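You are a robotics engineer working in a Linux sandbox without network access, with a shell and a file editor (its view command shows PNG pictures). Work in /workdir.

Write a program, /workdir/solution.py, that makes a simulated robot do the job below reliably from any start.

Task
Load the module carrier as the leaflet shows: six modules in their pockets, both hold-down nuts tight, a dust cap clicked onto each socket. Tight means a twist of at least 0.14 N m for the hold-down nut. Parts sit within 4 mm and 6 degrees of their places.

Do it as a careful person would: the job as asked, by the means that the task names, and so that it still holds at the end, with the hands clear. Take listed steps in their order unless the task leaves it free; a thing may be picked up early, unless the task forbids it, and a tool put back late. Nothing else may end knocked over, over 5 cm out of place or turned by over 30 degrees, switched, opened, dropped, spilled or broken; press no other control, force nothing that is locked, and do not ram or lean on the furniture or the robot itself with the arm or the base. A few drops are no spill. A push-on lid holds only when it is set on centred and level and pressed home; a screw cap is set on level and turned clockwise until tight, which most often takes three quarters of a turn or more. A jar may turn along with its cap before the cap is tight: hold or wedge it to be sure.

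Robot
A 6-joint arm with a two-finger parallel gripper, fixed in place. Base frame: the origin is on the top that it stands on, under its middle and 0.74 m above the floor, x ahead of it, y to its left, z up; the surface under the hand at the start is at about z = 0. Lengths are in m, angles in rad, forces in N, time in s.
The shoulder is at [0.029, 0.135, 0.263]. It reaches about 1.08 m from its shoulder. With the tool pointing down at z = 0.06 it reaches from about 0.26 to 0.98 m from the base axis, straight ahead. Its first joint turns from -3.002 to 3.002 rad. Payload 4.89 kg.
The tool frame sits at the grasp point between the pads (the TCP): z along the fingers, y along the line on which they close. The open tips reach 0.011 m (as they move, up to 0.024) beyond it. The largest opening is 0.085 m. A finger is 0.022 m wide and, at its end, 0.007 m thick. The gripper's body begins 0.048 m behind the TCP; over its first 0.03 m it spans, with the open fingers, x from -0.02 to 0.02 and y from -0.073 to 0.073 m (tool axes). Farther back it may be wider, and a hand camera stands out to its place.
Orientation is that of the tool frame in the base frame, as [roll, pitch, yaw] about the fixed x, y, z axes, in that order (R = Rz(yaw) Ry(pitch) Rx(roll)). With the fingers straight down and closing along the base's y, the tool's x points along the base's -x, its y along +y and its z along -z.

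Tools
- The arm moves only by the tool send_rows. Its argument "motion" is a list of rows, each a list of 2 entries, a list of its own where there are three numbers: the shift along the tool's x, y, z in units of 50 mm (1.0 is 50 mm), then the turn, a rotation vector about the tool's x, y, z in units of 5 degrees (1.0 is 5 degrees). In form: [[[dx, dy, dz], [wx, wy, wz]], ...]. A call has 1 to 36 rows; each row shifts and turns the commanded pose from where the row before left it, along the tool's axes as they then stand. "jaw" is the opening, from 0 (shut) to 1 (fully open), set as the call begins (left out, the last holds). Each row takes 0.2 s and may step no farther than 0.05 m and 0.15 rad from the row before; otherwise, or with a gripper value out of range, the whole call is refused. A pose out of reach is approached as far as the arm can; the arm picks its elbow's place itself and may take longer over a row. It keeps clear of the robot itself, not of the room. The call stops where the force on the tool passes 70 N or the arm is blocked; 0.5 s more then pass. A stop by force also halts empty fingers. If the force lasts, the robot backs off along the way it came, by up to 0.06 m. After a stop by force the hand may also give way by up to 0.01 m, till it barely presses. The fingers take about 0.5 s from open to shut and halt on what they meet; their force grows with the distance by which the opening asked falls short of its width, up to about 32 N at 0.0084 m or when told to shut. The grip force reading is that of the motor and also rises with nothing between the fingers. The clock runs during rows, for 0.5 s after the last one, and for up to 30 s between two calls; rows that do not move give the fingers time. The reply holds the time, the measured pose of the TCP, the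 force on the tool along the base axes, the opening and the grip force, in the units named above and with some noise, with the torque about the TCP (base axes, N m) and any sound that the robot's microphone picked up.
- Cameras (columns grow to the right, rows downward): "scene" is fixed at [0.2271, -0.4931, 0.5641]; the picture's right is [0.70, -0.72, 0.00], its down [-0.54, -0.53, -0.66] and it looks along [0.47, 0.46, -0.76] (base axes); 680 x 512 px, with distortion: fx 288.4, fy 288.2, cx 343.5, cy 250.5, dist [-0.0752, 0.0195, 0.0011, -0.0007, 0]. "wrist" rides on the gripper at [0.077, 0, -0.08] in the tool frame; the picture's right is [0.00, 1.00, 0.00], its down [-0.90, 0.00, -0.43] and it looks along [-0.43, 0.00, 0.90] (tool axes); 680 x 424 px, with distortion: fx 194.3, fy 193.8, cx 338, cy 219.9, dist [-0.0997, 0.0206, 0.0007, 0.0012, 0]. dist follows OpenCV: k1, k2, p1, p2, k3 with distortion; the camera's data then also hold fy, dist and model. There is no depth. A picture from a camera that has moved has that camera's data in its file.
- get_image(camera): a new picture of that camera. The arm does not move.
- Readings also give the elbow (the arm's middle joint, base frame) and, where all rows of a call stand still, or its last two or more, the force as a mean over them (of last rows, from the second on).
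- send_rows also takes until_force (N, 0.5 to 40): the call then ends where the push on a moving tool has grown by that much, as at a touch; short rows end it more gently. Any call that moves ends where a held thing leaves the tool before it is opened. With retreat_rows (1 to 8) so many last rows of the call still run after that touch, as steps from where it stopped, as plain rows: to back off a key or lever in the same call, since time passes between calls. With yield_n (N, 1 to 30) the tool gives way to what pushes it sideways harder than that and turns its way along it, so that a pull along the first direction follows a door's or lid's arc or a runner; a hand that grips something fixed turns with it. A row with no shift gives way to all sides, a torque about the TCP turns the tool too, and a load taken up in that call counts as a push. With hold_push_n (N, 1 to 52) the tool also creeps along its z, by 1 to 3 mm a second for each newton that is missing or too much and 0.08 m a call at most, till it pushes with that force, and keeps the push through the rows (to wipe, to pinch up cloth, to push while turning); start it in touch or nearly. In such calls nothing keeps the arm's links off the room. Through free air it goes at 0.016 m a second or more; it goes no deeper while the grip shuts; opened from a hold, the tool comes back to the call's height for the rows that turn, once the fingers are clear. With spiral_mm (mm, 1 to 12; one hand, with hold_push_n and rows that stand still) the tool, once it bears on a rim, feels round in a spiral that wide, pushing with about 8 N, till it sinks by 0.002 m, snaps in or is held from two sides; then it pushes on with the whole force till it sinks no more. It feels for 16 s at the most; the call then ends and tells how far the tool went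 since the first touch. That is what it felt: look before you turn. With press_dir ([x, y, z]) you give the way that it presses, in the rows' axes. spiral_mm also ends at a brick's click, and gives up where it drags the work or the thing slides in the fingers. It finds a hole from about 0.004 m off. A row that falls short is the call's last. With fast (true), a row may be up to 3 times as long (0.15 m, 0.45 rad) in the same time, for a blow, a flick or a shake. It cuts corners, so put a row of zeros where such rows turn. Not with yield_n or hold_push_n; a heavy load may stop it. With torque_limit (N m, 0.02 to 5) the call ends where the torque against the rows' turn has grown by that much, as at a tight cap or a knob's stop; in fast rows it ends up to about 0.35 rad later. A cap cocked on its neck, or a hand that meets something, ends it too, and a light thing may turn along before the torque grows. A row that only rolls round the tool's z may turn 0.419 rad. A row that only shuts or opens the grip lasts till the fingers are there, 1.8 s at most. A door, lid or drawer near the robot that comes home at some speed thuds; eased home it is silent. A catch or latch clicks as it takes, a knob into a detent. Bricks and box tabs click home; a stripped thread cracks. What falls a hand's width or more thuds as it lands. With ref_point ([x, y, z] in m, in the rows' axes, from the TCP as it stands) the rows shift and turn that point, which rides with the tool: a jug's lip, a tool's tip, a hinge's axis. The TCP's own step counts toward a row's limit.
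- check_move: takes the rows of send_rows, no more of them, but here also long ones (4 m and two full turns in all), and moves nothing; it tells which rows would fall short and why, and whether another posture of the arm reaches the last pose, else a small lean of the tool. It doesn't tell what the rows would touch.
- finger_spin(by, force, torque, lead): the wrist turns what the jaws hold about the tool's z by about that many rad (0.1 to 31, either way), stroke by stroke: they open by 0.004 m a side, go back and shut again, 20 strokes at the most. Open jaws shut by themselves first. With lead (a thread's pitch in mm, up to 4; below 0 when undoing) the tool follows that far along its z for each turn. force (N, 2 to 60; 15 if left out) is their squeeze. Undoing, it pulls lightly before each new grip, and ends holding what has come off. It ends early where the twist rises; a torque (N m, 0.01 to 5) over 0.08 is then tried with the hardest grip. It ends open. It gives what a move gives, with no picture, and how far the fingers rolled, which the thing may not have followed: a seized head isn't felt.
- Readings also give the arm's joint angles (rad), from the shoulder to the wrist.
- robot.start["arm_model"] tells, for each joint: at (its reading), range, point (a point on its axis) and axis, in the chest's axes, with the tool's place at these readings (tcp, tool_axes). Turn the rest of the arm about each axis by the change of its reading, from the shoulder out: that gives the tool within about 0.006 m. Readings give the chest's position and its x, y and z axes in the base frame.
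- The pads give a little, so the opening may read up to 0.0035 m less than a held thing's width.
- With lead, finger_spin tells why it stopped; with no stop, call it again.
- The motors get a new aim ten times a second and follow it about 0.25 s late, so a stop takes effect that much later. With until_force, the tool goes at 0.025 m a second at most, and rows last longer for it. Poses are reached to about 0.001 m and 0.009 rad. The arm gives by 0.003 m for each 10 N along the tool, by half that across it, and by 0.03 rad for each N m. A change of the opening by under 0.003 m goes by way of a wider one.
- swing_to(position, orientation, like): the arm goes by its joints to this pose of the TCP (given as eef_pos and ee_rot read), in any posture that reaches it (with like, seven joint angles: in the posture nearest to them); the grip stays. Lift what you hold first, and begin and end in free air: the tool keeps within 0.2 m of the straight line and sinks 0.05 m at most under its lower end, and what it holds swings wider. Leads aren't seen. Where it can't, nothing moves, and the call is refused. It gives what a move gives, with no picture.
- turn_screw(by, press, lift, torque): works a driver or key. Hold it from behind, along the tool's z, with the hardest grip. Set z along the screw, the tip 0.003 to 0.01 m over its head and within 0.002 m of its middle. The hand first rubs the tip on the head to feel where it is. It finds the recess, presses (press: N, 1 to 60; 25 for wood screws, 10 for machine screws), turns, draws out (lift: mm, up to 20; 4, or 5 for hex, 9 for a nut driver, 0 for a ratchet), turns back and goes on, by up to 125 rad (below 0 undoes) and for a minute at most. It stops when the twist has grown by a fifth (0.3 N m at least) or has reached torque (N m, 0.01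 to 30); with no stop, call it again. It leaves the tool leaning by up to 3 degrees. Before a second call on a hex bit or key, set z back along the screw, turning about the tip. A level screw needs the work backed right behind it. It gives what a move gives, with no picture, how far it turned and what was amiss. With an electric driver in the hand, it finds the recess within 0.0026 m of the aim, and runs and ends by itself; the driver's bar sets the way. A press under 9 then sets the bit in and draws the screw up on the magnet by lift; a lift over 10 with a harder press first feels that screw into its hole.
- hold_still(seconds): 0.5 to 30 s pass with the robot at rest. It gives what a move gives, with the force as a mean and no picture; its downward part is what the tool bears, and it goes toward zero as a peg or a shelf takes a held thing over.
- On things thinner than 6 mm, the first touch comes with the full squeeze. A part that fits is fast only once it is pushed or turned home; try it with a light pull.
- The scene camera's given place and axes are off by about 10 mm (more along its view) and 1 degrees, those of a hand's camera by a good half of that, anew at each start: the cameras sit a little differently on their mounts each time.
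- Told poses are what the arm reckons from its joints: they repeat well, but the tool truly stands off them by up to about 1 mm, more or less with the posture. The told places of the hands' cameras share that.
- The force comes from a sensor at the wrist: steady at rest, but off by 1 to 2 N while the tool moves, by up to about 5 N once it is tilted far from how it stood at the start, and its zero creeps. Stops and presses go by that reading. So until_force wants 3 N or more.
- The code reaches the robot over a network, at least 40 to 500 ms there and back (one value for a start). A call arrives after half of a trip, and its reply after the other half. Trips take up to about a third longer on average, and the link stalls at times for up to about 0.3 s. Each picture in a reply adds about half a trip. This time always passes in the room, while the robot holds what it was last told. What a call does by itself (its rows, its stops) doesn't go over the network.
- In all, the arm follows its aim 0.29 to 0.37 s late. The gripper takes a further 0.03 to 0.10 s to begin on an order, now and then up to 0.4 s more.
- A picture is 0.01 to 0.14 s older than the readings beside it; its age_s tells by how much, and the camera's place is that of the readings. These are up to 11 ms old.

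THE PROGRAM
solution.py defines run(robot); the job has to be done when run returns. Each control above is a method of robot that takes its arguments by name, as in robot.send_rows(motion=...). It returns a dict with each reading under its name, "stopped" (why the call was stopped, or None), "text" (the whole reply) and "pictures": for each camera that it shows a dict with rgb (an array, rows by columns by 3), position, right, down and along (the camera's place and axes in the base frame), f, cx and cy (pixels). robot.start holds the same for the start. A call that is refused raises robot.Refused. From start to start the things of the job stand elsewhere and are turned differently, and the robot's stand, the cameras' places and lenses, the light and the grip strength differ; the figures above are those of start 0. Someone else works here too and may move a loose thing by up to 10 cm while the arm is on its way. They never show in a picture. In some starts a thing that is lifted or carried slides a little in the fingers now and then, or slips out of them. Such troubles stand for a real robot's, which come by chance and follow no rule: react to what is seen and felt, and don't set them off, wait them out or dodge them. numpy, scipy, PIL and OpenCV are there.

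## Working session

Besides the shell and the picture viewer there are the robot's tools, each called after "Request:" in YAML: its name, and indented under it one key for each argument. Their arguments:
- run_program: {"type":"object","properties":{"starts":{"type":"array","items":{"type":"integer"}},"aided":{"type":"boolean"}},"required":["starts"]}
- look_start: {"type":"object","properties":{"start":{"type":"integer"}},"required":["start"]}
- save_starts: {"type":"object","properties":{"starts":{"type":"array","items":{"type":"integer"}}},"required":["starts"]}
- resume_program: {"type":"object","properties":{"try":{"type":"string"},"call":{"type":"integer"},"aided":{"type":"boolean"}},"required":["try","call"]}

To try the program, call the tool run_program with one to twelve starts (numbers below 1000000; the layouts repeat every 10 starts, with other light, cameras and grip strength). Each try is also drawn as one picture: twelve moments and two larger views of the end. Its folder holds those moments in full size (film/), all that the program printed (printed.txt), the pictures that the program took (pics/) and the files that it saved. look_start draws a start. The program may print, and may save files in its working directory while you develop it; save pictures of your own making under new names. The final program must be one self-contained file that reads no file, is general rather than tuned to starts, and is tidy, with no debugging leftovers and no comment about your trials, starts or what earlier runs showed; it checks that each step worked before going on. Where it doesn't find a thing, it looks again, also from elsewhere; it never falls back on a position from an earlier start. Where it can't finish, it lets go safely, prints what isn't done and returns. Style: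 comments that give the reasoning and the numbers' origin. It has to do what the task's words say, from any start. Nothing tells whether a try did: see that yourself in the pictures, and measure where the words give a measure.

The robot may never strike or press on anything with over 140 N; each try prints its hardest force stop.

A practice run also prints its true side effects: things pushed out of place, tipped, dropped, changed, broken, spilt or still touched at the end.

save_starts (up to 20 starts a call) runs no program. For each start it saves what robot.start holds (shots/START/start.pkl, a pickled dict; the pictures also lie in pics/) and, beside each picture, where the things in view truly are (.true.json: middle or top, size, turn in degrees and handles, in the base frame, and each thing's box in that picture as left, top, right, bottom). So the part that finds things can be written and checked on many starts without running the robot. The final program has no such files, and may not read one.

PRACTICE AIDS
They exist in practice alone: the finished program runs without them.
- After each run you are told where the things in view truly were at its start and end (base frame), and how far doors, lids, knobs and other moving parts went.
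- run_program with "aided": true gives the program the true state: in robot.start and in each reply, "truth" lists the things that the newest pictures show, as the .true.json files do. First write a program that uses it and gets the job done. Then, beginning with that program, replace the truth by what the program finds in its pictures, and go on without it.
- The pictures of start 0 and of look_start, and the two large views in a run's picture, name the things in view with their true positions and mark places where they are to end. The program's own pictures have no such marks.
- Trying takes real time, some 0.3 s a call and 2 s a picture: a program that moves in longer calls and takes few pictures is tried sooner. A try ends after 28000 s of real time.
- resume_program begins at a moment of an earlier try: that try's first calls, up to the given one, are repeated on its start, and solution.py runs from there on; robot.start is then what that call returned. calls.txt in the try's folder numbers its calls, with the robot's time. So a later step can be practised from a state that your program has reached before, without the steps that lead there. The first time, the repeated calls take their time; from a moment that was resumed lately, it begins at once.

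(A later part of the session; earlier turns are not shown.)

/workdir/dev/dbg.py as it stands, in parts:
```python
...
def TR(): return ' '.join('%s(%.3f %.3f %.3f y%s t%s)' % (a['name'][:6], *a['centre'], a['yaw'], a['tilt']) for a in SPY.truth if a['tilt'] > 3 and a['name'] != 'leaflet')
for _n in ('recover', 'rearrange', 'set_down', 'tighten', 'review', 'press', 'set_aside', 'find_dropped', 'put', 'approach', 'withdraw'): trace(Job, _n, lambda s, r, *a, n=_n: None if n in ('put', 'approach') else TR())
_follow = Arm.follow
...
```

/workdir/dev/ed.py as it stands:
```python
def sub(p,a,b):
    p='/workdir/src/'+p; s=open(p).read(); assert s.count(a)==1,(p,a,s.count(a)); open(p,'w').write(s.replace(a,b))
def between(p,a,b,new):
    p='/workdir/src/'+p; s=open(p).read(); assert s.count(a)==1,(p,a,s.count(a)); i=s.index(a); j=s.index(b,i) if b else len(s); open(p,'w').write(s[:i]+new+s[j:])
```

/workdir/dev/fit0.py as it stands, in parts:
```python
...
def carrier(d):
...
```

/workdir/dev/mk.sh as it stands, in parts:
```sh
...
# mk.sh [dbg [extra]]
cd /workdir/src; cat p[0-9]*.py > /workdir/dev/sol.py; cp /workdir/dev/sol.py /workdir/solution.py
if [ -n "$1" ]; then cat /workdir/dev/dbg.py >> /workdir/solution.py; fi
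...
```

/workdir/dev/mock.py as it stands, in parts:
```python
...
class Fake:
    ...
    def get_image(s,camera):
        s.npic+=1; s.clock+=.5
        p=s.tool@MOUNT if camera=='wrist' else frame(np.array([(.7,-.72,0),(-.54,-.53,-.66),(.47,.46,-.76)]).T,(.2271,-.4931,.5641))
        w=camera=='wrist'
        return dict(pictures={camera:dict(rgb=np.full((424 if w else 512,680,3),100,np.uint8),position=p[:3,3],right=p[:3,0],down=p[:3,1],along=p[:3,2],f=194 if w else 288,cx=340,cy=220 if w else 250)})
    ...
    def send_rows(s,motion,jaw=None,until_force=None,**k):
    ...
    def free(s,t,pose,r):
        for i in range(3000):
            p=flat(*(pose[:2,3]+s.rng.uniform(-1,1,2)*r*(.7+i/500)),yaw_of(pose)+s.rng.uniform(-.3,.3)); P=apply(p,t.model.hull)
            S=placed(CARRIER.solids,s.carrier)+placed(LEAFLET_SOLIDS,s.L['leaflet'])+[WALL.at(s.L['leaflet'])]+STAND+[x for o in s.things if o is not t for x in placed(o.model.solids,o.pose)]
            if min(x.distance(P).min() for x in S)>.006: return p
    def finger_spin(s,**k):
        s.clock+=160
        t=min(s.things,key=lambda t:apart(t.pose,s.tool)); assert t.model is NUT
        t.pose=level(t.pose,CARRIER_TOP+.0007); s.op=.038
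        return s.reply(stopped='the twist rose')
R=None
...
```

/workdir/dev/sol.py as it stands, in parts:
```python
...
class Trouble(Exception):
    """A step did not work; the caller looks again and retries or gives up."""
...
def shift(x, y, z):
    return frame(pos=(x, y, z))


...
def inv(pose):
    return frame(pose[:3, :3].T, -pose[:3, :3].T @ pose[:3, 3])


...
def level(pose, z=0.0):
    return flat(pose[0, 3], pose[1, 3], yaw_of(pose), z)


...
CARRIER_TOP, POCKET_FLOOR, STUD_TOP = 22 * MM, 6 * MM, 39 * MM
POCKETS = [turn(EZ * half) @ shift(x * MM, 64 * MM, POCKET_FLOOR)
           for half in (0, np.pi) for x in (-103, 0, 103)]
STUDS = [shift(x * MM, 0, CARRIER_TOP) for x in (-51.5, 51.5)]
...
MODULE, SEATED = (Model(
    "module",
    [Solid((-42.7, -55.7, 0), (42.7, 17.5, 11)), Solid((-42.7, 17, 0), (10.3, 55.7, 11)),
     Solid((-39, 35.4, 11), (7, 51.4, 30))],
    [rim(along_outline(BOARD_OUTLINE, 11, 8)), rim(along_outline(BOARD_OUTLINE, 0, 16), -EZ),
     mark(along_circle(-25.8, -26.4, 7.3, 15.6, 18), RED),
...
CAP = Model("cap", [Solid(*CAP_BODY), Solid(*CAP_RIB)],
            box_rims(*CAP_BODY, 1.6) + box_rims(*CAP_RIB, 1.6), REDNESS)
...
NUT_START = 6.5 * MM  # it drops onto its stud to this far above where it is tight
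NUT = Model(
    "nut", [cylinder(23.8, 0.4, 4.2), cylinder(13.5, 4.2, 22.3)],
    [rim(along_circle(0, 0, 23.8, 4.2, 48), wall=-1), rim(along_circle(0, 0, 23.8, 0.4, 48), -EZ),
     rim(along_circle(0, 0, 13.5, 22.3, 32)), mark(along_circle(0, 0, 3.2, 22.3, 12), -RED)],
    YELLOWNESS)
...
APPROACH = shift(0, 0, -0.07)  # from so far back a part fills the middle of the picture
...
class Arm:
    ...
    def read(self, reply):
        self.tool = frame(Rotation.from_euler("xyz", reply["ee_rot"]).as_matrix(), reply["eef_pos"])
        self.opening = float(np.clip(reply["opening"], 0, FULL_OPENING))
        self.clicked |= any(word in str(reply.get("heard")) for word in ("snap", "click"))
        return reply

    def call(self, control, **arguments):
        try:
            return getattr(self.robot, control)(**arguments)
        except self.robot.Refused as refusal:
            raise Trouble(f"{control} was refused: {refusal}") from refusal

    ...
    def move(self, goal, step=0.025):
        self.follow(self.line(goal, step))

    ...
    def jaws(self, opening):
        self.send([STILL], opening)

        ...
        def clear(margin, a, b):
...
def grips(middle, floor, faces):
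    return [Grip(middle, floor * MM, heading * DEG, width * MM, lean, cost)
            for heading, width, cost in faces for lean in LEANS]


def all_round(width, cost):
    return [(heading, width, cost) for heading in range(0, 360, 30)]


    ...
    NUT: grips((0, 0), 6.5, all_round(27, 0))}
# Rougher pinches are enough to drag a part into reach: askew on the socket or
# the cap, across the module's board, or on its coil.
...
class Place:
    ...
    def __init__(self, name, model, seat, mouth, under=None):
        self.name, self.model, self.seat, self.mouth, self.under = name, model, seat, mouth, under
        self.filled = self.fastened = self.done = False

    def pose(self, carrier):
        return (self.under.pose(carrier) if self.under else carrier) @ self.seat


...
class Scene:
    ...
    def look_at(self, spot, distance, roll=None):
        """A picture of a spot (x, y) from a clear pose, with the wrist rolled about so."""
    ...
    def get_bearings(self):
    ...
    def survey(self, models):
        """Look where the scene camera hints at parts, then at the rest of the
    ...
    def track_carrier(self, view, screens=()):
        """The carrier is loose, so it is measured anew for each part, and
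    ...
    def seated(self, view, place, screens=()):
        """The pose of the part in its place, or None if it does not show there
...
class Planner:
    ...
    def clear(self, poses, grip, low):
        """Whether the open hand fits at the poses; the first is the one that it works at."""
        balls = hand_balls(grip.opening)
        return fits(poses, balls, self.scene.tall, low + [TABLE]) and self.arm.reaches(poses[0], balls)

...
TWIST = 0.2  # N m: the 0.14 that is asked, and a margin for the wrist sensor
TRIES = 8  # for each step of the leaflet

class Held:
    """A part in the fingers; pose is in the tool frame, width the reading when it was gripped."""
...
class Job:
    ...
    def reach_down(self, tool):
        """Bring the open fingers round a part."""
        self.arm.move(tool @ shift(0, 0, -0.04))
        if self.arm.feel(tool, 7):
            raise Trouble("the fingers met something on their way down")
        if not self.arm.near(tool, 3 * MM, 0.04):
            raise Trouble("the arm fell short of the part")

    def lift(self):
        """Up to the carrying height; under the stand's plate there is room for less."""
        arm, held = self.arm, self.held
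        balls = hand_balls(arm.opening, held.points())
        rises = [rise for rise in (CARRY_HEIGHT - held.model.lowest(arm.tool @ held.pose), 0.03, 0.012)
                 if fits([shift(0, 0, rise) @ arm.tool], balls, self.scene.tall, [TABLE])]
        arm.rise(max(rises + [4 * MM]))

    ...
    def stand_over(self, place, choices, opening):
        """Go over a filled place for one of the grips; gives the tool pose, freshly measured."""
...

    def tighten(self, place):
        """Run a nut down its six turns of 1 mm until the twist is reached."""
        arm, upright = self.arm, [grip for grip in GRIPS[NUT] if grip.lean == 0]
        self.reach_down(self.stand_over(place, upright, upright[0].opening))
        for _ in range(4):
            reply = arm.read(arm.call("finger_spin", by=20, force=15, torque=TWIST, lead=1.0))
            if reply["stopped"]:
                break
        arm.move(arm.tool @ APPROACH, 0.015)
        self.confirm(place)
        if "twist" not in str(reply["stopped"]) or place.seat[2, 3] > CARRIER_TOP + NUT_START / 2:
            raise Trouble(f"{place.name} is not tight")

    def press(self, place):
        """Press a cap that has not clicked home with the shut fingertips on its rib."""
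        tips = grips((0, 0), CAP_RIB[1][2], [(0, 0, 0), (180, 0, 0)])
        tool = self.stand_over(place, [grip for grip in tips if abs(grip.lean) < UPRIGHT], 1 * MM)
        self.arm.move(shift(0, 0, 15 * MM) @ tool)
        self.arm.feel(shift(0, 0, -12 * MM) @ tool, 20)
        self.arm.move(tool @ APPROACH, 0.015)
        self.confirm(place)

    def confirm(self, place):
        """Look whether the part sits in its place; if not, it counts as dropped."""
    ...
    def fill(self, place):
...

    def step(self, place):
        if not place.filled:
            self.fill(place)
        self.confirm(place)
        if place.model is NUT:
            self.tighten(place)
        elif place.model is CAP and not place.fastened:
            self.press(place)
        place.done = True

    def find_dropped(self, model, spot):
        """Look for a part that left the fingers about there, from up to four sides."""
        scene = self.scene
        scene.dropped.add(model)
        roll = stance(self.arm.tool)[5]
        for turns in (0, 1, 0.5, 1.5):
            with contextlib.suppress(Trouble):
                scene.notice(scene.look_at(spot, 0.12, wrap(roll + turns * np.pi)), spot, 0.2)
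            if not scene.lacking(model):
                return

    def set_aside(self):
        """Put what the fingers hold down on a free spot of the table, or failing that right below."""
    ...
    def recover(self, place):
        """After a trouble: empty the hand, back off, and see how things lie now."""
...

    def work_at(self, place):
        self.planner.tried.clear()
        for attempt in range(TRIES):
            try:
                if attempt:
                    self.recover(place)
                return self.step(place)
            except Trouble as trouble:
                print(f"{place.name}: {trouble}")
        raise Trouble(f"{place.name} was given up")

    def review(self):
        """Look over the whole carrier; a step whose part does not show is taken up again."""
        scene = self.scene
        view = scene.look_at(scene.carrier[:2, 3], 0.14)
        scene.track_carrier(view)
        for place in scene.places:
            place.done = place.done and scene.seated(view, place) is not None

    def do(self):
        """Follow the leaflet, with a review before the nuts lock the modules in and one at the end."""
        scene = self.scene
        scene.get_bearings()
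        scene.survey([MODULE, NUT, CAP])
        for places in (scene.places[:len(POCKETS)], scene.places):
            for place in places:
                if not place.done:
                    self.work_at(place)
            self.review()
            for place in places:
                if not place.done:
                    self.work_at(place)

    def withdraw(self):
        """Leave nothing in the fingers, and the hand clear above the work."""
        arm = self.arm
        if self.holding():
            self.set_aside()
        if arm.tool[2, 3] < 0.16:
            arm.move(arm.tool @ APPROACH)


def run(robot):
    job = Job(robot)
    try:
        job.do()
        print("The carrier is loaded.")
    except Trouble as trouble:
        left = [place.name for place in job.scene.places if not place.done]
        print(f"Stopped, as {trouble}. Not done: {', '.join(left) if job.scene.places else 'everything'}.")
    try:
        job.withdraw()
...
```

Request:
resume_program:
  try: "020_start66"
  call: 199
  aided: true

```text
start 66: the program ran to its end; ended at 678 s after 12 calls; force stops 0; side effects: none; picture: runs/022_start66/film.png
truly, at the start (base frame, m): module carrier middle [0.675, 0.214, 0.02], turned -137.0 degrees; tested control module middle [0.574, 0.502, 0.015], turned -33.0 degrees; tested control module middle [0.834, 0.677, 0.015], turned -75.0 degrees; tested control module middle [0.889, 0.378, 0.015], turned -160.0 degrees; tested control module middle [0.975, 0.524, 0.015], turned 149.0 degrees; tested control module middle [0.53, 0.014, 0.015], turned -131.0 degrees; tested control module middle [0.442, -0.185, 0.015], turned 44.0 degrees; dust cap middle [0.455, 0.352, 0.011], turned -60.0 degrees; dust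 cap middle [0.387, 0.183, 0.011], turned 65.0 degrees; dust cap middle [0.334, 0.275, 0.011], turned -74.0 degrees; dust cap middle [0.288, 0.123, 0.011], turned -144.0 degrees; dust cap middle [0.443, 0.082, 0.011], turned 120.0 degrees; dust cap middle [0.325, 0.072, 0.011], turned 82.0 degrees; hold-down nut middle [0.406, 0.035, 0.011], turned 41.0 degrees; hold-down nut middle [0.276, -0.078, 0.011], turned -28.0 degrees; leaflet middle [0.862, 0.042, 0.133], turned -135.0 degrees
truly, at the end (base frame, m): module carrier middle [0.675, 0.213, 0.02], turned -137.0 degrees; tested control module middle [0.796, 0.234, 0.021], turned -137.0 degrees; tested control module middle [0.707, 0.327, 0.021], turned 43.0 degrees; tested control module middle [0.554, 0.191, 0.021], turned 43.0 degrees; tested control module middle [0.631, 0.259, 0.021], turned 44.0 degrees; tested control module middle [0.72, 0.165, 0.021], turned -137.0 degrees; tested control module middle [0.643, 0.059, 0.038], turned -100.0 degrees; dust cap middle [0.455, 0.352, 0.011], turned -60.0 degrees; dust cap middle [0.387, 0.183, 0.011], turned 65.0 degrees; dust cap middle [0.334, 0.275, 0.011], turned -74.0 degrees; dust cap middle [0.288, 0.123, 0.011], turned -144.0 degrees; dust cap middle [0.443, 0.082, 0.011], turned 120.0 degrees; dust cap middle [0.325, 0.072, 0.011], turned 82.0 degrees; hold-down nut middle [0.713, 0.247, 0.034], turned -67.0 degrees; hold-down nut middle [0.637, 0.178, 0.037], turned -80.0 degrees; leaflet middle [0.862, 0.042, 0.133], turned -135.0 degrees
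start 560.3 [0.6356, 0.1789, 0.0606] [3.14, 0.002, -2.379] [-0.2, 0.8, 0.0] None None None [([0.673, 0.215, 0.02], -137.0, 0)]
spin 569.1 [0.6366, 0.18, 0.0605] [3.138, -0.002, 0.904] [-0.6, 0.6, -0.5] 3.002 None None [([0.673, 0.215, 0.02], -137.0, 0)]
spin 593.7 [0.6358, 0.1794, 0.0606] [3.136, -0.005, 2.093] [-0.1, 0.7, 0.6] 3.002 None None [([0.673, 0.215, 0.02], -137.0, 0)]
spin 611.0 [0.6357, 0.1794, 0.0605] [3.133, -0.007, 1.185] [-0.7, 1.1, 0.4] 3.002 None None [([0.673, 0.215, 0.02], -137.0, 0)]
spin 635.0 [0.6353, 0.1794, 0.0602] [3.129, 0.002, 2.374] [0.7, 1.2, 0.0] 3.002 None None [([0.673, 0.215, 0.02], -137.0, 0)]
spin 652.8 [0.6353, 0.1792, 0.0598] [3.126, -0.005, 1.471] [0.4, 1.2, -0.4] 3.002 None None [([0.672, 0.215, 0.02], -137.0, 0)]
spin 677.6 [0.6372, 0.1773, 0.0561] [3.122, 0.026, 2.653] [0.1, 1.1, 0.2] 3.002 None None [([0.675, 0.213, 0.02], -137.0, 0), ([0.643, 0.059, 0.038], -100.0, 0)]
```

```bash
cd /workdir; grep -n 'seated module 3\|tighten\|fastened' runs/012_start46/log.txt | cut -c1-110 | sed -n '7,22p'; tail -6 runs/022_start66/calls.txt; ls runs/022_start66/pics | tail -4; cd dev; python3 - <<'E'
import cv2,glob,numpy as np
F=sorted(glob.glob('../runs/022_start66/pics/*wrist*.png'))[-2:]
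cv2.imwrite('/tmp/v.png',np.hstack([cv2.imread(f) for f in F]))
E
```

```text
105:142  326 p46 step ======== module 6 fastened False [12.2s]
109:144  329 p47 seated module 3 True [-0.4  0.2  0.1 -0.  -0.  -0.4] 0.92  
132:169  522 p54 tighten  
133:169  522 p54 step ======== nut 1 fastened False [2.0s]
152:194  725 p61 tighten  
153:194  725 p61 step ======== nut 2 fastened False [2.7s]
170:211  752 p66 step ======== cap 1 fastened True 
187:228  779 p71 step ======== cap 2 fastened True 
194:237  796 p74 seated module 3 True [ 1.7  1.4 -0.4 -0.   0.   0.1] 0.96  
197:239  798 p75 seated module 3 True [-0.1 -0.1 -0.1 -0.  -0.   0.1] 0.98  
202:245  806 p76 seated module 3 True [-0.3  0.2  1.1 -0.   0.  -0.1] 0.99  
204:245  806 p76 step ======== cap 3 fastened True [1.6s]
222:263  836 p81 step ======== cap 4 fastened True 
239:280  866 p86 step ======== cap 5 fastened True 
257:298  895 p91 step ======== cap 6 fastened True [1.5s]
261:300  898 p92 seated module 3 False [-1.5  0.4  0.  -0.   0.   3.3] 0.28  
206 635.0 s finger_spin
207 635.0 s get_image
208 652.8 s finger_spin
209 652.9 s get_image
210 677.6 s finger_spin
211 677.7 s get_image
248_wrist.json
248_wrist.png
251_wrist.json
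251_wrist.png
```

View /tmp/v.png

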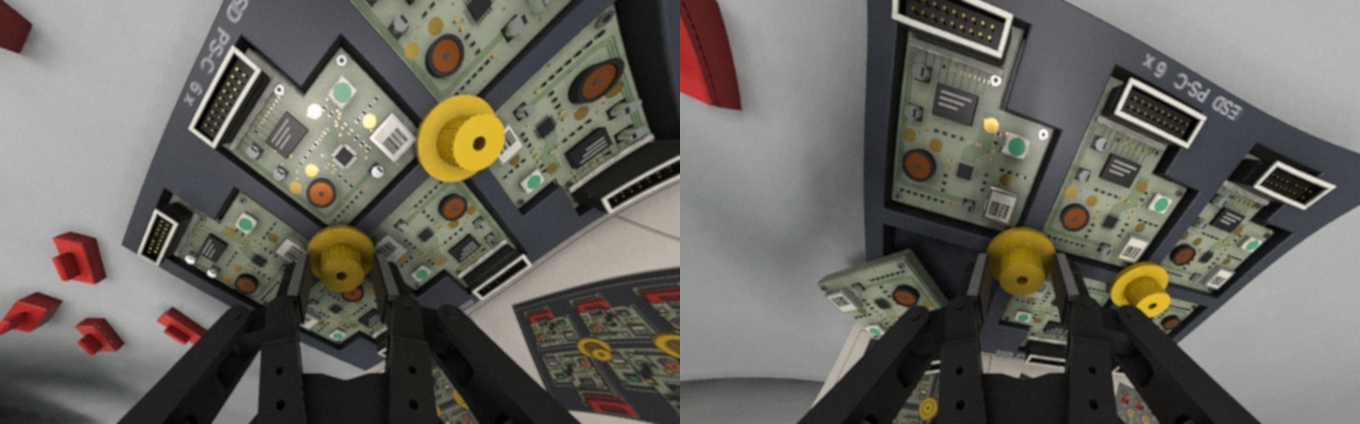

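```bash
cd /workdir; cat > solution.py <<'E'
def show(r, tag):
    print(tag, r.get('clock'), r.get('eef_pos'), r.get('ft_force'), r.get('opening'), r.get('finger_force'), r.get('fingers rolled'), r.get('stopped'), r.get('heard'),
      [(a['centre'], a['yaw']) for a in r.get('truth', []) if 'carrier' in a['name'] or ('nut' in a['name'] and a['centre'][2] > .022)])
def run(robot):
    show(robot.start, 'start')
    for _ in range(4):
        r = robot.finger_spin(by=-20, force=15, torque=0.4, lead=-1.0)
        r.update(robot.get_image(camera='wrist')); show(r, 'spin')
        if r.get('stopped') or r['opening'] < .03: break
    print(r['text'][-200:])
    r = robot.send_rows(motion=[[[0,0,-.08],[0,0,0]]]*5, until_force=4); r.update(robot.get_image(camera='wrist')); show(r, 'up')
E
sed -i 's/r.update(robot.get_image(camera=.wrist.))/r["truth"] = robot.get_image(camera="wrist")["truth"]/' solution.py
```

```text
(no output)
```

Request:
resume_program:
  try: "020_start66"
  call: 175
  aided: true

```text
start 66: the program ran to its end; ended at 697 s after 8 calls; force stops 0; side effects: ct nut0 is still touched; picture: runs/023_start66/film.png
truly, at the start (base frame, m): module carrier middle [0.675, 0.214, 0.02], turned -137.0 degrees; tested control module middle [0.574, 0.502, 0.015], turned -33.0 degrees; tested control module middle [0.834, 0.677, 0.015], turned -75.0 degrees; tested control module middle [0.889, 0.378, 0.015], turned -160.0 degrees; tested control module middle [0.975, 0.524, 0.015], turned 149.0 degrees; tested control module middle [0.53, 0.014, 0.015], turned -131.0 degrees; tested control module middle [0.442, -0.185, 0.015], turned 44.0 degrees; dust cap middle [0.455, 0.352, 0.011], turned -60.0 degrees; dust cap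 middle [0.387, 0.183, 0.011], turned 65.0 degrees; dust cap middle [0.334, 0.275, 0.011], turned -74.0 degrees; dust cap middle [0.288, 0.123, 0.011], turned -144.0 degrees; dust cap middle [0.443, 0.082, 0.011], turned 120.0 degrees; dust cap middle [0.325, 0.072, 0.011], turned 82.0 degrees; hold-down nut middle [0.406, 0.035, 0.011], turned 41.0 degrees; hold-down nut middle [0.276, -0.078, 0.011], turned -28.0 degrees; leaflet middle [0.862, 0.042, 0.133], turned -135.0 degrees
truly, at the end (base frame, m): module carrier middle [0.673, 0.215, 0.02], turned -136.0 degrees; tested control module middle [0.791, 0.239, 0.021], turned -136.0 degrees; tested control module middle [0.702, 0.331, 0.021], turned 44.0 degrees; tested control module middle [0.554, 0.188, 0.021], turned 44.0 degrees; tested control module middle [0.628, 0.261, 0.021], turned 43.0 degrees; tested control module middle [0.716, 0.168, 0.021], turned -136.0 degrees; tested control module middle [0.641, 0.097, 0.021], turned -136.0 degrees; dust cap middle [0.455, 0.352, 0.011], turned -60.0 degrees; dust cap middle [0.387, 0.183, 0.011], turned 65.0 degrees; dust cap middle [0.334, 0.275, 0.011], turned -74.0 degrees; dust cap middle [0.288, 0.123, 0.011], turned -144.0 degrees; dust cap middle [0.443, 0.082, 0.011], turned 120.0 degrees; dust cap middle [0.325, 0.072, 0.011], turned 82.0 degrees; hold-down nut middle [0.71, 0.25, 0.065], turned 4.0 degrees; hold-down nut middle [0.276, -0.078, 0.011], turned -28.0 degrees; leaflet middle [0.862, 0.042, 0.133], turned -135.0 degrees
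start 516.8 [0.7113, 0.2504, 0.0546] [0.2, 1.1, 0.1] 0.0381 0.0 2.286 the twist at the wrist rose to the torque asked for None [([0.673, 0.215, 0.02], -137.0), ([0.711, 0.25, 0.034], -66.0)]
spin 586.2 [0.7111, 0.2502, 0.0572] [0.0, 1.1, 0.4] 0.0381 0.0 -16.93 None None [([0.673, 0.215, 0.02], -136.0), ([0.71, 0.25, 0.037], -176.0)]
spin 649.3 [0.711, 0.2499, 0.0595] [-0.2, 1.4, -0.1] 0.0381 0.1 -12.566 None None [([0.673, 0.215, 0.02], -136.0), ([0.71, 0.25, 0.039], -176.0)]
spin 695.3 [0.7102, 0.25, 0.0666] [-0.1, 1.3, -0.2] 0.0248 36.6 -9.425 it has come off its thread and is still held None [([0.673, 0.215, 0.02], -136.0), ([0.71, 0.25, 0.045], 4.0)]
1, 0.571]
chest position: [0.0002, -0.0, 0.2631]
chest axes: [[1.0, 0.0, 0.0], [0.0, 1.0, 0.0], [0.0, 0.0, 1.0]]
fingers rolled: -9.425
strokes: 4
stopped: it has come off its thread and is still held
up 697.1 [0.7102, 0.2498, 0.0859] [-0.3, 1.2, -0.3] 0.0248 36.4 None None None [([0.673, 0.215, 0.02], -136.0), ([0.71, 0.25, 0.065], 4.0)]
```

```bash
cd /workdir/dev; cat > /tmp/e.py <<'E'
import sys,glob; sys.path.insert(0,'/workdir/dev')
from ed import *
sub('p5_grips.py','''# Rougher pinches are enough''','''# The hand wanders by up to 4 mm while it spins a nut, so there it keeps 6 mm above the flange.
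SPINS = [grip for grip in grips((0, 0), 10.5, all_round(27, 0)) if grip.lean == 0]
# Rougher pinches are enough''')
sub('p6_scene.py','''        self.filled = self.fastened = self.done = False
''','''        self.filled = self.fastened = self.done = False
        self.troubles = 0
''')
between('p8_job.py','    def tighten(self, place):','    def press(self, place):','''    def spin(self, place, way, torque):
        """Run a nut down (way 1) or up (-1) its six turns of 1 mm; tells why that ended."""
        arm = self.arm
        self.reach_down(self.stand_over(place, SPINS, SPINS[0].opening))
        for _ in range(5):
            reply = arm.read(arm.call("finger_spin", by=20 * way, force=15, torque=torque, lead=way))
            if reply["stopped"]:
                break
        if "come off" not in str(reply["stopped"]):
            # After a stop by force the fingers are still shut, and would lift the carrier.
            arm.jaws(SPINS[0].opening)
            arm.move(arm.tool @ APPROACH, 0.015)
        return str(reply["stopped"])

    def tighten(self, place):
        ending = self.spin(place, 1, TWIST)
        self.confirm(place)
        if "twist" not in ending or place.seat[2, 3] > CARRIER_TOP + NUT_START / 2:
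            raise Trouble(f"{place.name} is not tight")

    def take_off(self, place):
        """Undo a nut and lay it on the table."""
        arm = self.arm
        place.done = False
        self.scene.look_at(place.pose(self.scene.carrier)[:2, 3], 0.1)
        self.confirm(place)
        if "come off" not in self.spin(place, -1, 2 * TWIST):
            raise Trouble(f"{place.name} does not come off")
        place.filled, place.seat = False, level(place.seat, CARRIER_TOP + NUT_START)
        self.held = Held(NUT, SPINS[0], inv(SPINS[0].tool), arm.opening)
        self.lift()
        self.set_aside()
        self.find_dropped(NUT, arm.tool[:2, 3])

''')
between('p8_job.py','    def step(self, place):','    def find_dropped(','''    def step(self, place):
        if not place.filled:
            # A module that has left its pocket cannot get back in under the nuts' flanges.
            for stud in self.scene.places:
                if place.model is MODULE and stud.model is NUT and stud.filled:
                    self.take_off(stud)
            self.fill(place)
        self.confirm(place)
        if place.model is NUT:
            self.tighten(place)
        elif place.model is CAP and not place.fastened:
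            self.press(place)
        place.done = True
        self.planner.tried.clear()

''')
between('p8_job.py','    def work_at(self, place):','    def withdraw(self):','''    def review(self):
        """Look over the whole carrier; a step whose part does not show is taken up again."""
        scene = self.scene
        view = scene.look_at(scene.carrier[:2, 3], 0.14)
        scene.track_carrier(view)
        for place in scene.places:
            place.done = place.done and scene.seated(view, place) is not None

    def finish(self, places):
        """Always work at the first of these places that is not done, and review them at the end."""
        place, troubled, reviewed = places[0], False, False
        while not (reviewed and all(other.done for other in places)):
            try:
                if troubled:
                    self.recover(place)
                    troubled = False
                    if place.model is not MODULE:
                        self.review()  # the cause may lie in an earlier step
                place = next((other for other in places if not other.done), place)
                if place.done:
                    self.review()
                    reviewed = True
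                else:
                    self.step(place)
            except Trouble as trouble:
                print(f"{place.name}: {trouble}")
                troubled = True
                place.troubles += 1
                if place.troubles == TRIES:
                    raise Trouble(f"{place.name} was given up") from trouble

    def do(self):
        """Follow the leaflet: the modules, the nuts, the caps."""
        scene = self.scene
        scene.get_bearings()
        scene.survey([MODULE, NUT, CAP])
        for count in (len(POCKETS), len(POCKETS) + len(STUDS), len(scene.places)):
            self.finish(scene.places[:count])

''')
sub('p8_job.py','TRIES = 8 ','TRIES = 10 ')
E
python3 /tmp/e.py; sed -i "s/'tighten', 'review'/'tighten', 'take_off', 'review'/" dbg.py
python3 - <<'E'
s=open('mock.py').read()
s=s.replace("        t.pose=level(t.pose,CARRIER_TOP+.0007); s.op=.038\n","""        if k['by']<0:
            s.tool=shift(0,0,.012)@s.tool; t.pose=shift(0,0,.012)@t.pose; s.held=t; s.rel=inv(s.tool)@t.pose; s.op=.027; s.events.append('undo'); return s.reply(stopped='it has come off its thread and is still held')
        if s.rng.random()<POP:
            m=[o for o in s.things if o.model is MODULE][s.rng.integers(6)]; m.pose=s.free(m,m.pose,.1); s.events.append('POP')
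        t.pose=level(t.pose,CARRIER_TOP+.0007); s.op=.038
""").replace("R=None","R=None; import os; POP=float(os.environ.get('POP',0))")
open('mock.py','w').write(s)
E
./mk.sh; POP=0.3 timeout 500 python3 mock.py 0.03 0.002 10 13 16 17 28 31 | cut -c1-250; grep -n "def recover" -A26 sol.py
```

```text
cap 3: a move ended early (left)
cap 5: a move ended early (left)
cap 6: no cap can be gripped
cap 6: no cap can be gripped
cap 6: no cap can be gripped
cap 6: no cap can be gripped
cap 6: no cap can be gripped
cap 6: no cap can be gripped
cap 6: no cap can be gripped
cap 6: no cap can be gripped
cap 6: no cap can be gripped
cap 6: no cap can be gripped
Stopped, as cap 6 was given up. Not done: cap 6.
## 0 10 14 clock 1014 pics 142 cpu 25 put:m-30 drop cap move cap
module 3: a move ended early (left)
module 5: a move ended early (left)
cap 1: a move ended early (left)
The carrier is loaded.
## 3 13 14 clock 914 pics 108 cpu 14 move module drop module put:m-8 put:m22 put:m8 park:m22 drop cap put:c-8
cap 4: a move ended early (left)
The carrier is loaded.
## 6 16 14 clock 901 pics 114 cpu 25 move module put:m-8 park:m38 put:m-30 put:n15 move cap drop cap put:c8
nut 2: a move ended early (left)
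The carrier is loaded.
## 7 17 14 clock 884 pics 103 cpu 12 move module put:m-8 put:m8 put:m15 park:m60 drop nut move cap put:c-8 put:c8
module 6: module 6 does not show in its place
The carrier is loaded.
## 8 28 14 clock 1602 pics 122 cpu 13 put:m22 put:n8 POP undo move module move cap
cap 1: a move ended early (left)
The carrier is loaded.
## 1 31 14 clock 829 pics 100 cpu 7 move cap put:m-15 put:m22 drop cap
1857:    def recover(self, place):
1858-        """After a trouble: empty the hand, back off, and see how things lie now."""
1859-        arm, scene = self.arm, self.scene
1860-        arm.send([STILL] * 3)
1861-        dropped = self.held is not None
1862-        if self.holding():
1863-            self.set_aside()
1864-        # With the arm's lag and that of the stop, a move ends some three rows after a slip.
1865-        self.held, spot = None, arm.trail[-4:][0][:2, 3]
1866-        arm.jaws(min(arm.opening + FINGER_PLAY, FULL_OPENING))
1867-        if arm.tool[2, 3] < 0.08:
1868-            arm.move(arm.tool @ APPROACH, 0.015)
1869-        seat = place.pose(scene.carrier)
1870-        if dropped and apart(arm.tool, seat) < 0.1:
1871-            # It may have fallen right into its place.
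1872-            view = scene.look_at(seat[:2, 3], 0.1)
1873-            scene.aim(view, place)
1874-            place.filled = scene.seated(view, place) is not None
1875-        if not place.filled and (dropped or scene.lacking(place.model)):
1876-            self.find_dropped(place.model, spot)
1877-        elif not place.filled:
1878-            scene.notice(scene.look_at(spot, 0.15), spot, 0.2)
1879-
1880-    def review(self):
1881-        """Look over the whole carrier; a step whose part does not show is taken up again."""
1882-        scene = self.scene
1883-        view = scene.look_at(scene.carrier[:2, 3], 0.14)
```

```bash
cd /workdir && ls && ls dev src && wc -l src/*.py solution.py && cat src/p8_job.py
```

```text
dev
pics
runs
shots
solution.py
src
start0
dev:
dbg.py
e1.py
e2.py
e3.py
e4.py
e5.py
e6.py
ed.py
fit0.py
fit1.py
inject.py
lay.py
mk.sh
mock.py
rp.py
sol.py
sol_old.py
t1.py
t10.py
t11.py
t12.py
t13.py
t14.py
t15.py
t16.py
t17.py
t18.py
t19.py
t2.py
t20.py
t21.py
t22.py
t23.py
t24.py
t25.py
t26.py
t27.py
t28.py
t29.py
t3.py
t4.py
t5.py
t6.py
t7.py
t8.py
t9.py
v0.py
x1.py
xlib.py

src:
p1_geometry.py
p2_models.py
p3_vision.py
p4_arm.py
p5_grips.py
p6_scene.py
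p7_plan.py
p8_job.py
   153 src/p1_geometry.py
   206 src/p2_models.py
   293 src/p3_vision.py
   284 src/p4_arm.py
    57 src/p5_grips.py
   369 src/p6_scene.py
   175 src/p7_plan.py
   402 src/p8_job.py
  1939 solution.py
  3878 total


# ----------------------------------------------------------------- the job

TWIST = 0.2  # N m: the 0.14 that is asked, and a margin for the wrist sensor
TRIES = 10  # for each step of the leaflet


class Held:
    """A part in the fingers; pose is in the tool frame, width the reading when it was gripped."""

    def __init__(self, model, grip, pose, width):
        self.model, self.grip, self.pose, self.width = model, grip, pose, width

    def points(self):
        return apply(self.pose, self.model.point[::4])


class Job:
    def __init__(self, robot):
        self.arm = Arm(robot)
        self.scene = Scene(self.arm)
        self.planner = Planner(self.arm, self.scene)
        self.held = None

    def go(self, pose, opening=None):
        load = self.held.points() if self.held else ()
        self.arm.travel(pose, self.scene.tall, self.scene.low(), load, opening)

    def holding(self):
        return self.held is not None and self.arm.opening > self.held.width - 3 * MM

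    # Picking up

    def approach(self, place):
        """Stand over a part that a fresh picture shows where it was expected."""
        arm, scene = self.arm, self.scene
        for looks in range(7):
            if not any(part.model is place.model for part in scene.loose):
                scene.survey([place.model])
            plan = self.planner.plan(place)
            above = plan.tool @ APPROACH
            if looks and arm.near(above, 0.02, 0.2) and abs(arm.opening - plan.grip.opening) < 4 * MM:
                return plan
            self.go(above, plan.grip.opening)
            scene.notice(scene.picture(), plan.part.middle[:2], 0.16)
        raise Trouble(f"the {place.model.name} does not stay put")

    def reach_down(self, tool):
        """Bring the open fingers round a part."""
        self.arm.move(tool @ shift(0, 0, -0.04))
        if self.arm.feel(tool, 7):
            raise Trouble("the fingers met something on their way down")
        if not self.arm.near(tool, 3 * MM, 0.04):
            raise Trouble("the arm fell short of the part")

    def lift(self):
        """Up to the carrying height; under the stand's plate there is room for less."""
        arm, held = self.arm, self.held
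        balls = hand_balls(arm.opening, held.points())
        rises = [rise for rise in (CARRY_HEIGHT - held.model.lowest(arm.tool @ held.pose), 0.03, 0.012)
                 if fits([shift(0, 0, rise) @ arm.tool], balls, self.scene.tall, [TABLE])]
        arm.rise(max(rises + [4 * MM]))

    def take(self, plan):
        arm, scene, part, grip = self.arm, self.scene, plan.part, plan.grip
        self.reach_down(plan.tool)
        arm.pinch(grip.width)
        # The pads give, so the opening reads up to 3.5 mm under the width.
        if not -4.5 * MM < arm.opening - grip.width < 2.5 * MM:
            raise Trouble(f"the fingers missed the {part.model.name}")
        # The pads have centred the part and turned it square to them.
        view = scene.picture()
        guess = arm.tool @ inv(grip.tool)
        guess, spread = (guess, FREE) if part.fallen else (level(guess), LYING)
        spread = np.where(np.r_[grip.pinch, 0, 0, 1], (0.3 * MM,) * 3 + (0.005,) * 3, spread)
        pose, score = best_fit(view, part.model, round_about(guess, 3 * MM), spread, scene.leaflet)
        if score < FOUND:
            raise Trouble(f"the {part.model.name} does not show between the fingers")
        scene.loose.remove(part)
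        self.held = Held(part.model, grip, inv(arm.tool) @ pose, arm.opening)
        self.lift()

    def rearrange(self, plan):
        """Drag, park or tip a part. The grip need not be exact, as the part is found anew."""
        arm, part = self.arm, plan.part
        self.reach_down(plan.tool)
        arm.pinch(plan.grip.width)
        if arm.opening < plan.grip.width - 3 * MM:
            # Taken askew, it turns square to the pads, and is narrower then.
            arm.rise(tip_reach(0.02) - tip_reach(arm.opening))
            arm.jaws(0)
        if arm.opening < 3 * MM:
            raise Trouble(f"the fingers missed the {part.model.name}")
        self.scene.loose.remove(part)
        self.held = Held(part.model, plan.grip, inv(arm.tool) @ part.pose, arm.opening)
        if plan.action == "drag":
            arm.feel(plan.goal @ inv(plan.tool) @ arm.tool, 12)
            self.let_go()
        else:
            self.lift()
            self.set_down(plan.goal)
        self.find_dropped(part.model, (plan.goal @ inv(plan.tool) @ part.pose)[:2, 3])

    # Putting down

    def check_hold(self, view):
        """Measure the part in the fingers. It can slide down between the pads,
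        and a module's weight can make it sag about their line."""
        held, tool, screens = self.held, self.arm.tool, self.scene.leaflet
        if not self.holding():
            raise Trouble(f"the {held.model.name} slipped out of the fingers")
        pose = tool @ held.pose
        slides = [shift(0, 0, -slide * MM) for slide in (0, 4, 8, 12)]
        seen, score = best_fit(view, held.model, [slide @ pose for slide in slides], SLID, screens)
        if held.model is MODULE and score < 0.75:
            pinch = held.grip.pinch
            spread = np.r_[np.where(pinch, 0.5 * MM, 8 * MM), np.where(pinch, 0.2, 0.01)]
            guesses = [slide @ tool @ turn(EY * sag * DEG) @ held.pose
                       for sag in (0, 8, -8, 16, -16) for slide in slides]
            sagged, better = best_fit(view, MODULE, guesses, spread, screens)
            if better > score + 0.1:
                seen, score = sagged, better
        if score < FOUND:
            raise Trouble(f"the {held.model.name} does not show between the fingers")
        # Light and background shift these fits by a millimetre or so.
        change = offset(pose, seen)
        if np.linalg.norm(change[:3]) > 2 * MM or np.linalg.norm(change[3:]) > 1.2 * DEG:
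            held.pose = inv(tool) @ seen

    def hover(self, goal, mouth, aim):
        """Bring the held part to just above the mouth of a goal; aim measures the goal anew."""
        arm, held = self.arm, self.held
        for _ in range(6):
            if apart(arm.tool @ held.pose, goal) > 0.02:
                self.go(shift(0, 0, CARRY_HEIGHT - goal[2, 3]) @ goal @ inv(held.pose))
            view = self.scene.picture()
            self.check_hold(view)
            goal = aim(view, placed(held.model.solids, arm.tool @ held.pose))
            above = shift(0, 0, mouth + 6 * MM) @ goal @ inv(held.pose)
            if arm.near(above, 2 * MM, 1.5 * DEG):
                return goal
            if not fits([above], hand_balls(arm.opening), self.scene.tall, self.scene.low(goal)):
                raise Trouble(f"the {held.model.name} hangs too crooked to be put in")
            if apart(arm.tool @ held.pose, goal) <= 0.02:
                # First across, then down, so that it stays clear of its neighbours.
                across = shift(0, 0, max(0, self.short_of(goal) - mouth - 6 * MM)) @ above
                arm.follow(arm.line(across, 0.02) + arm.line(above, 0.02, across))
        raise Trouble(f"the {held.model.name} does not hang still")

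    def short_of(self, goal):
        return (self.arm.tool @ self.held.pose - goal)[2, 3]

    def lower(self, goal, mouth):
        """Set the held part down by touch."""
        arm, tool = self.arm, goal @ inv(self.held.pose)
        arm.move(shift(0, 0, mouth + 3 * MM) @ tool)
        arm.feel(shift(0, 0, -3 * MM) @ tool, 5)
        if not self.holding():
            raise Trouble(f"the {self.held.model.name} slipped out of the fingers")

    def let_go(self):
        opening, self.held = self.held.grip.opening, None
        self.arm.jaws(opening)
        self.arm.move(self.arm.tool @ APPROACH, 0.015)

    def set_down(self, tool):
        """Put the held part on the table, which it meets about at this tool pose,
        or sooner if it has slid or sagged."""
        self.go(shift(0, 0, CARRY_HEIGHT) @ tool)
        self.arm.move(shift(0, 0, 0.025) @ tool)
        self.arm.feel(shift(0, 0, -5 * MM) @ tool, 4)
        self.let_go()

    def coax(self, goal, model):
        """A cap or nut has under 1 mm of play. A firmer push clicks a cap home,
        also over its chamfer; what still bears on the rim is felt round for the fit."""
        arm = self.arm
        if model is CAP:
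            arm.feel(shift(0, 0, -12 * MM) @ arm.tool, 10)
        if self.short_of(goal) > 3 * MM and not arm.clicked:
            arm.send([STILL] * 3, hold_push_n=10, spiral_mm=3, press_dir=(-arm.tool[2, :3]).tolist())

    def put(self, place, same):
        arm, scene = self.arm, self.scene
        for _ in range(3):
            goal = self.hover(place.pose(scene.carrier) @ same, place.mouth,
                              lambda view, screens: scene.aim(view, place, screens) @ same)
            arm.clicked = False
            self.lower(goal, place.mouth)
            if place.model is not MODULE:
                self.coax(goal, place.model)
            if self.short_of(goal) < 3 * MM or arm.clicked:
                place.filled, place.fastened = True, arm.clicked
                return self.let_go()
            arm.rise(max(place.mouth + 12 * MM - self.short_of(goal), 6 * MM), 0.01)
        raise Trouble(f"{place.name} does not go in")

    # Fastening

    def stand_over(self, place, choices, opening):
        """Go over a filled place for one of the grips; gives the tool pose, freshly measured."""
        seat = place.pose(self.scene.carrier)
        options = [(grip.cost + abs(stance(seat @ grip.tool)[5] + 0.5), grip) for grip in choices]
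        for grip, in cheapest(options):
            if self.planner.clear([seat @ grip.tool, seat @ grip.tool @ APPROACH], grip, []):
                self.go(seat @ grip.tool @ APPROACH, opening)
                return self.scene.aim(self.scene.picture(), place) @ grip.tool
        raise Trouble(f"{place.name} is out of reach")

    def spin(self, place, way, torque):
        """Run a nut down (way 1) or up (-1) its six turns of 1 mm; tells why that ended."""
        arm = self.arm
        self.reach_down(self.stand_over(place, SPINS, SPINS[0].opening))
        for _ in range(5):
            reply = arm.read(arm.call("finger_spin", by=20 * way, force=15, torque=torque, lead=way))
            if reply["stopped"]:
                break
        if "come off" not in str(reply["stopped"]):
            # After a stop by force the fingers are still shut, and would lift the carrier.
            arm.jaws(SPINS[0].opening)
            arm.move(arm.tool @ APPROACH, 0.015)
        return str(reply["stopped"])

    def tighten(self, place):
        ending = self.spin(place, 1, TWIST)
        self.confirm(place)
        if "twist" not in ending or place.seat[2, 3] > CARRIER_TOP + NUT_START / 2:
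            raise Trouble(f"{place.name} is not tight")

    def take_off(self, place):
        """Undo a nut and lay it on the table."""
        arm = self.arm
        place.done = False
        self.scene.look_at(place.pose(self.scene.carrier)[:2, 3], 0.1)
        self.confirm(place)
        if "come off" not in self.spin(place, -1, 2 * TWIST):
            raise Trouble(f"{place.name} does not come off")
        place.filled, place.seat = False, level(place.seat, CARRIER_TOP + NUT_START)
        self.held = Held(NUT, SPINS[0], inv(SPINS[0].tool), arm.opening)
        self.lift()
        self.set_aside()
        self.find_dropped(NUT, arm.tool[:2, 3])

    def press(self, place):
        """Press a cap that has not clicked home with the shut fingertips on its rib."""
        tips = grips((0, 0), CAP_RIB[1][2], [(0, 0, 0), (180, 0, 0)])
        tool = self.stand_over(place, [grip for grip in tips if abs(grip.lean) < UPRIGHT], 1 * MM)
        self.arm.move(shift(0, 0, 15 * MM) @ tool)
        self.arm.feel(shift(0, 0, -12 * MM) @ tool, 20)
        self.arm.move(tool @ APPROACH, 0.015)
        self.confirm(place)

    def confirm(self, place):
        """Look whether the part sits in its place; if not, it counts as dropped."""
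        scene = self.scene
        view = scene.picture()
        scene.aim(view, place)
        pose = scene.seated(view, place)
        if pose is None:
            view = scene.look_at(place.pose(scene.carrier)[:2, 3], 0.1, wrap(stance(self.arm.tool)[5] + 1.5))
            scene.aim(view, place)
            pose = scene.seated(view, place)
        if pose is None:
            place.filled = place.fastened = False
            scene.dropped.add(place.model)
            raise Trouble(f"{place.name} does not show in its place")
        if place.model is NUT:
            place.seat = shift(0, 0, (pose - place.pose(scene.carrier))[2, 3]) @ place.seat

    # The steps, and what to do when one fails

    def fill(self, place):
        for _ in range(6):
            plan = self.approach(place)
            self.planner.tried[plan.grip] += 1
            if plan.action == "put":
                self.take(plan)
                return self.put(place, plan.goal)
            self.rearrange(plan)
        raise Trouble(f"no {place.model.name} could be brought into a good grip")

    def step(self, place):
        if not place.filled:
            # A module that has left its pocket cannot get back in under the nuts' flanges.
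            for stud in self.scene.places:
                if place.model is MODULE and stud.model is NUT and stud.filled:
                    self.take_off(stud)
            self.fill(place)
        self.confirm(place)
        if place.model is NUT:
            self.tighten(place)
        elif place.model is CAP and not place.fastened:
            self.press(place)
        place.done = True
        self.planner.tried.clear()

    def find_dropped(self, model, spot):
        """Look for a part that left the fingers about there, from up to four sides."""
        scene = self.scene
        scene.dropped.add(model)
        roll = stance(self.arm.tool)[5]
        for turns in (0, 1, 0.5, 1.5):
            with contextlib.suppress(Trouble):
                scene.notice(scene.look_at(spot, 0.12, wrap(roll + turns * np.pi)), spot, 0.2)
            if not scene.lacking(model):
                return

    def set_aside(self):
        """Put what the fingers hold down on a free spot of the table, or failing that right below."""
        arm, held = self.arm, self.held
        goal = self.planner.parking(Part(held.model, arm.tool @ held.pose), held.grip, GRIPS[held.model])
        if goal is not None:
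            with contextlib.suppress(Trouble):
                self.set_down(goal @ inv(held.pose))
        if self.holding():
            arm.feel(shift(0, 0, -arm.tool[2, 3]) @ arm.tool, 4)
            self.let_go()

    def recover(self, place):
        """After a trouble: empty the hand, back off, and see how things lie now."""
        arm, scene = self.arm, self.scene
        arm.send([STILL] * 3)
        dropped = self.held is not None
        if self.holding():
            self.set_aside()
        # With the arm's lag and that of the stop, a move ends some three rows after a slip.
        self.held, spot = None, arm.trail[-4:][0][:2, 3]
        arm.jaws(min(arm.opening + FINGER_PLAY, FULL_OPENING))
        if arm.tool[2, 3] < 0.08:
            arm.move(arm.tool @ APPROACH, 0.015)
        seat = place.pose(scene.carrier)
        if dropped and apart(arm.tool, seat) < 0.1:
            # It may have fallen right into its place.
            view = scene.look_at(seat[:2, 3], 0.1)
            scene.aim(view, place)
            place.filled = scene.seated(view, place) is not None
        if not place.filled and (dropped or scene.lacking(place.model)):
            self.find_dropped(place.model, spot)
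        elif not place.filled:
            scene.notice(scene.look_at(spot, 0.15), spot, 0.2)

    def review(self):
        """Look over the whole carrier; a step whose part does not show is taken up again."""
        scene = self.scene
        view = scene.look_at(scene.carrier[:2, 3], 0.14)
        scene.track_carrier(view)
        for place in scene.places:
            place.done = place.done and scene.seated(view, place) is not None

    def finish(self, places):
        """Always work at the first of these places that is not done, and review them at the end."""
        place, troubled, reviewed = places[0], False, False
        while not (reviewed and all(other.done for other in places)):
            try:
                if troubled:
                    self.recover(place)
                    troubled = False
                    if place.model is not MODULE:
                        self.review()  # the cause may lie in an earlier step
                place = next((other for other in places if not other.done), place)
                if place.done:
                    self.review()
                    reviewed = True
                else:
                    self.step(place)
            except Trouble as trouble:
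                print(f"{place.name}: {trouble}")
                troubled = True
                place.troubles += 1
                if place.troubles == TRIES:
                    raise Trouble(f"{place.name} was given up") from trouble

    def do(self):
        """Follow the leaflet: the modules, the nuts, the caps."""
        scene = self.scene
        scene.get_bearings()
        scene.survey([MODULE, NUT, CAP])
        for count in (len(POCKETS), len(POCKETS) + len(STUDS), len(scene.places)):
            self.finish(scene.places[:count])

    def withdraw(self):
        """Leave nothing in the fingers, and the hand clear above the work."""
        arm = self.arm
        if self.holding():
            self.set_aside()
        if arm.tool[2, 3] < 0.16:
            arm.move(arm.tool @ APPROACH)


def run(robot):
    job = Job(robot)
    try:
        job.do()
        print("The carrier is loaded.")
    except Trouble as trouble:
        left = [place.name for place in job.scene.places if not place.done]
        print(f"Stopped, as {trouble}. Not done: {', '.join(left) if job.scene.places else 'everything'}.")
    try:
        job.withdraw()
    except Trouble as trouble:
        print(f"The hand is not clear: {trouble}")
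```

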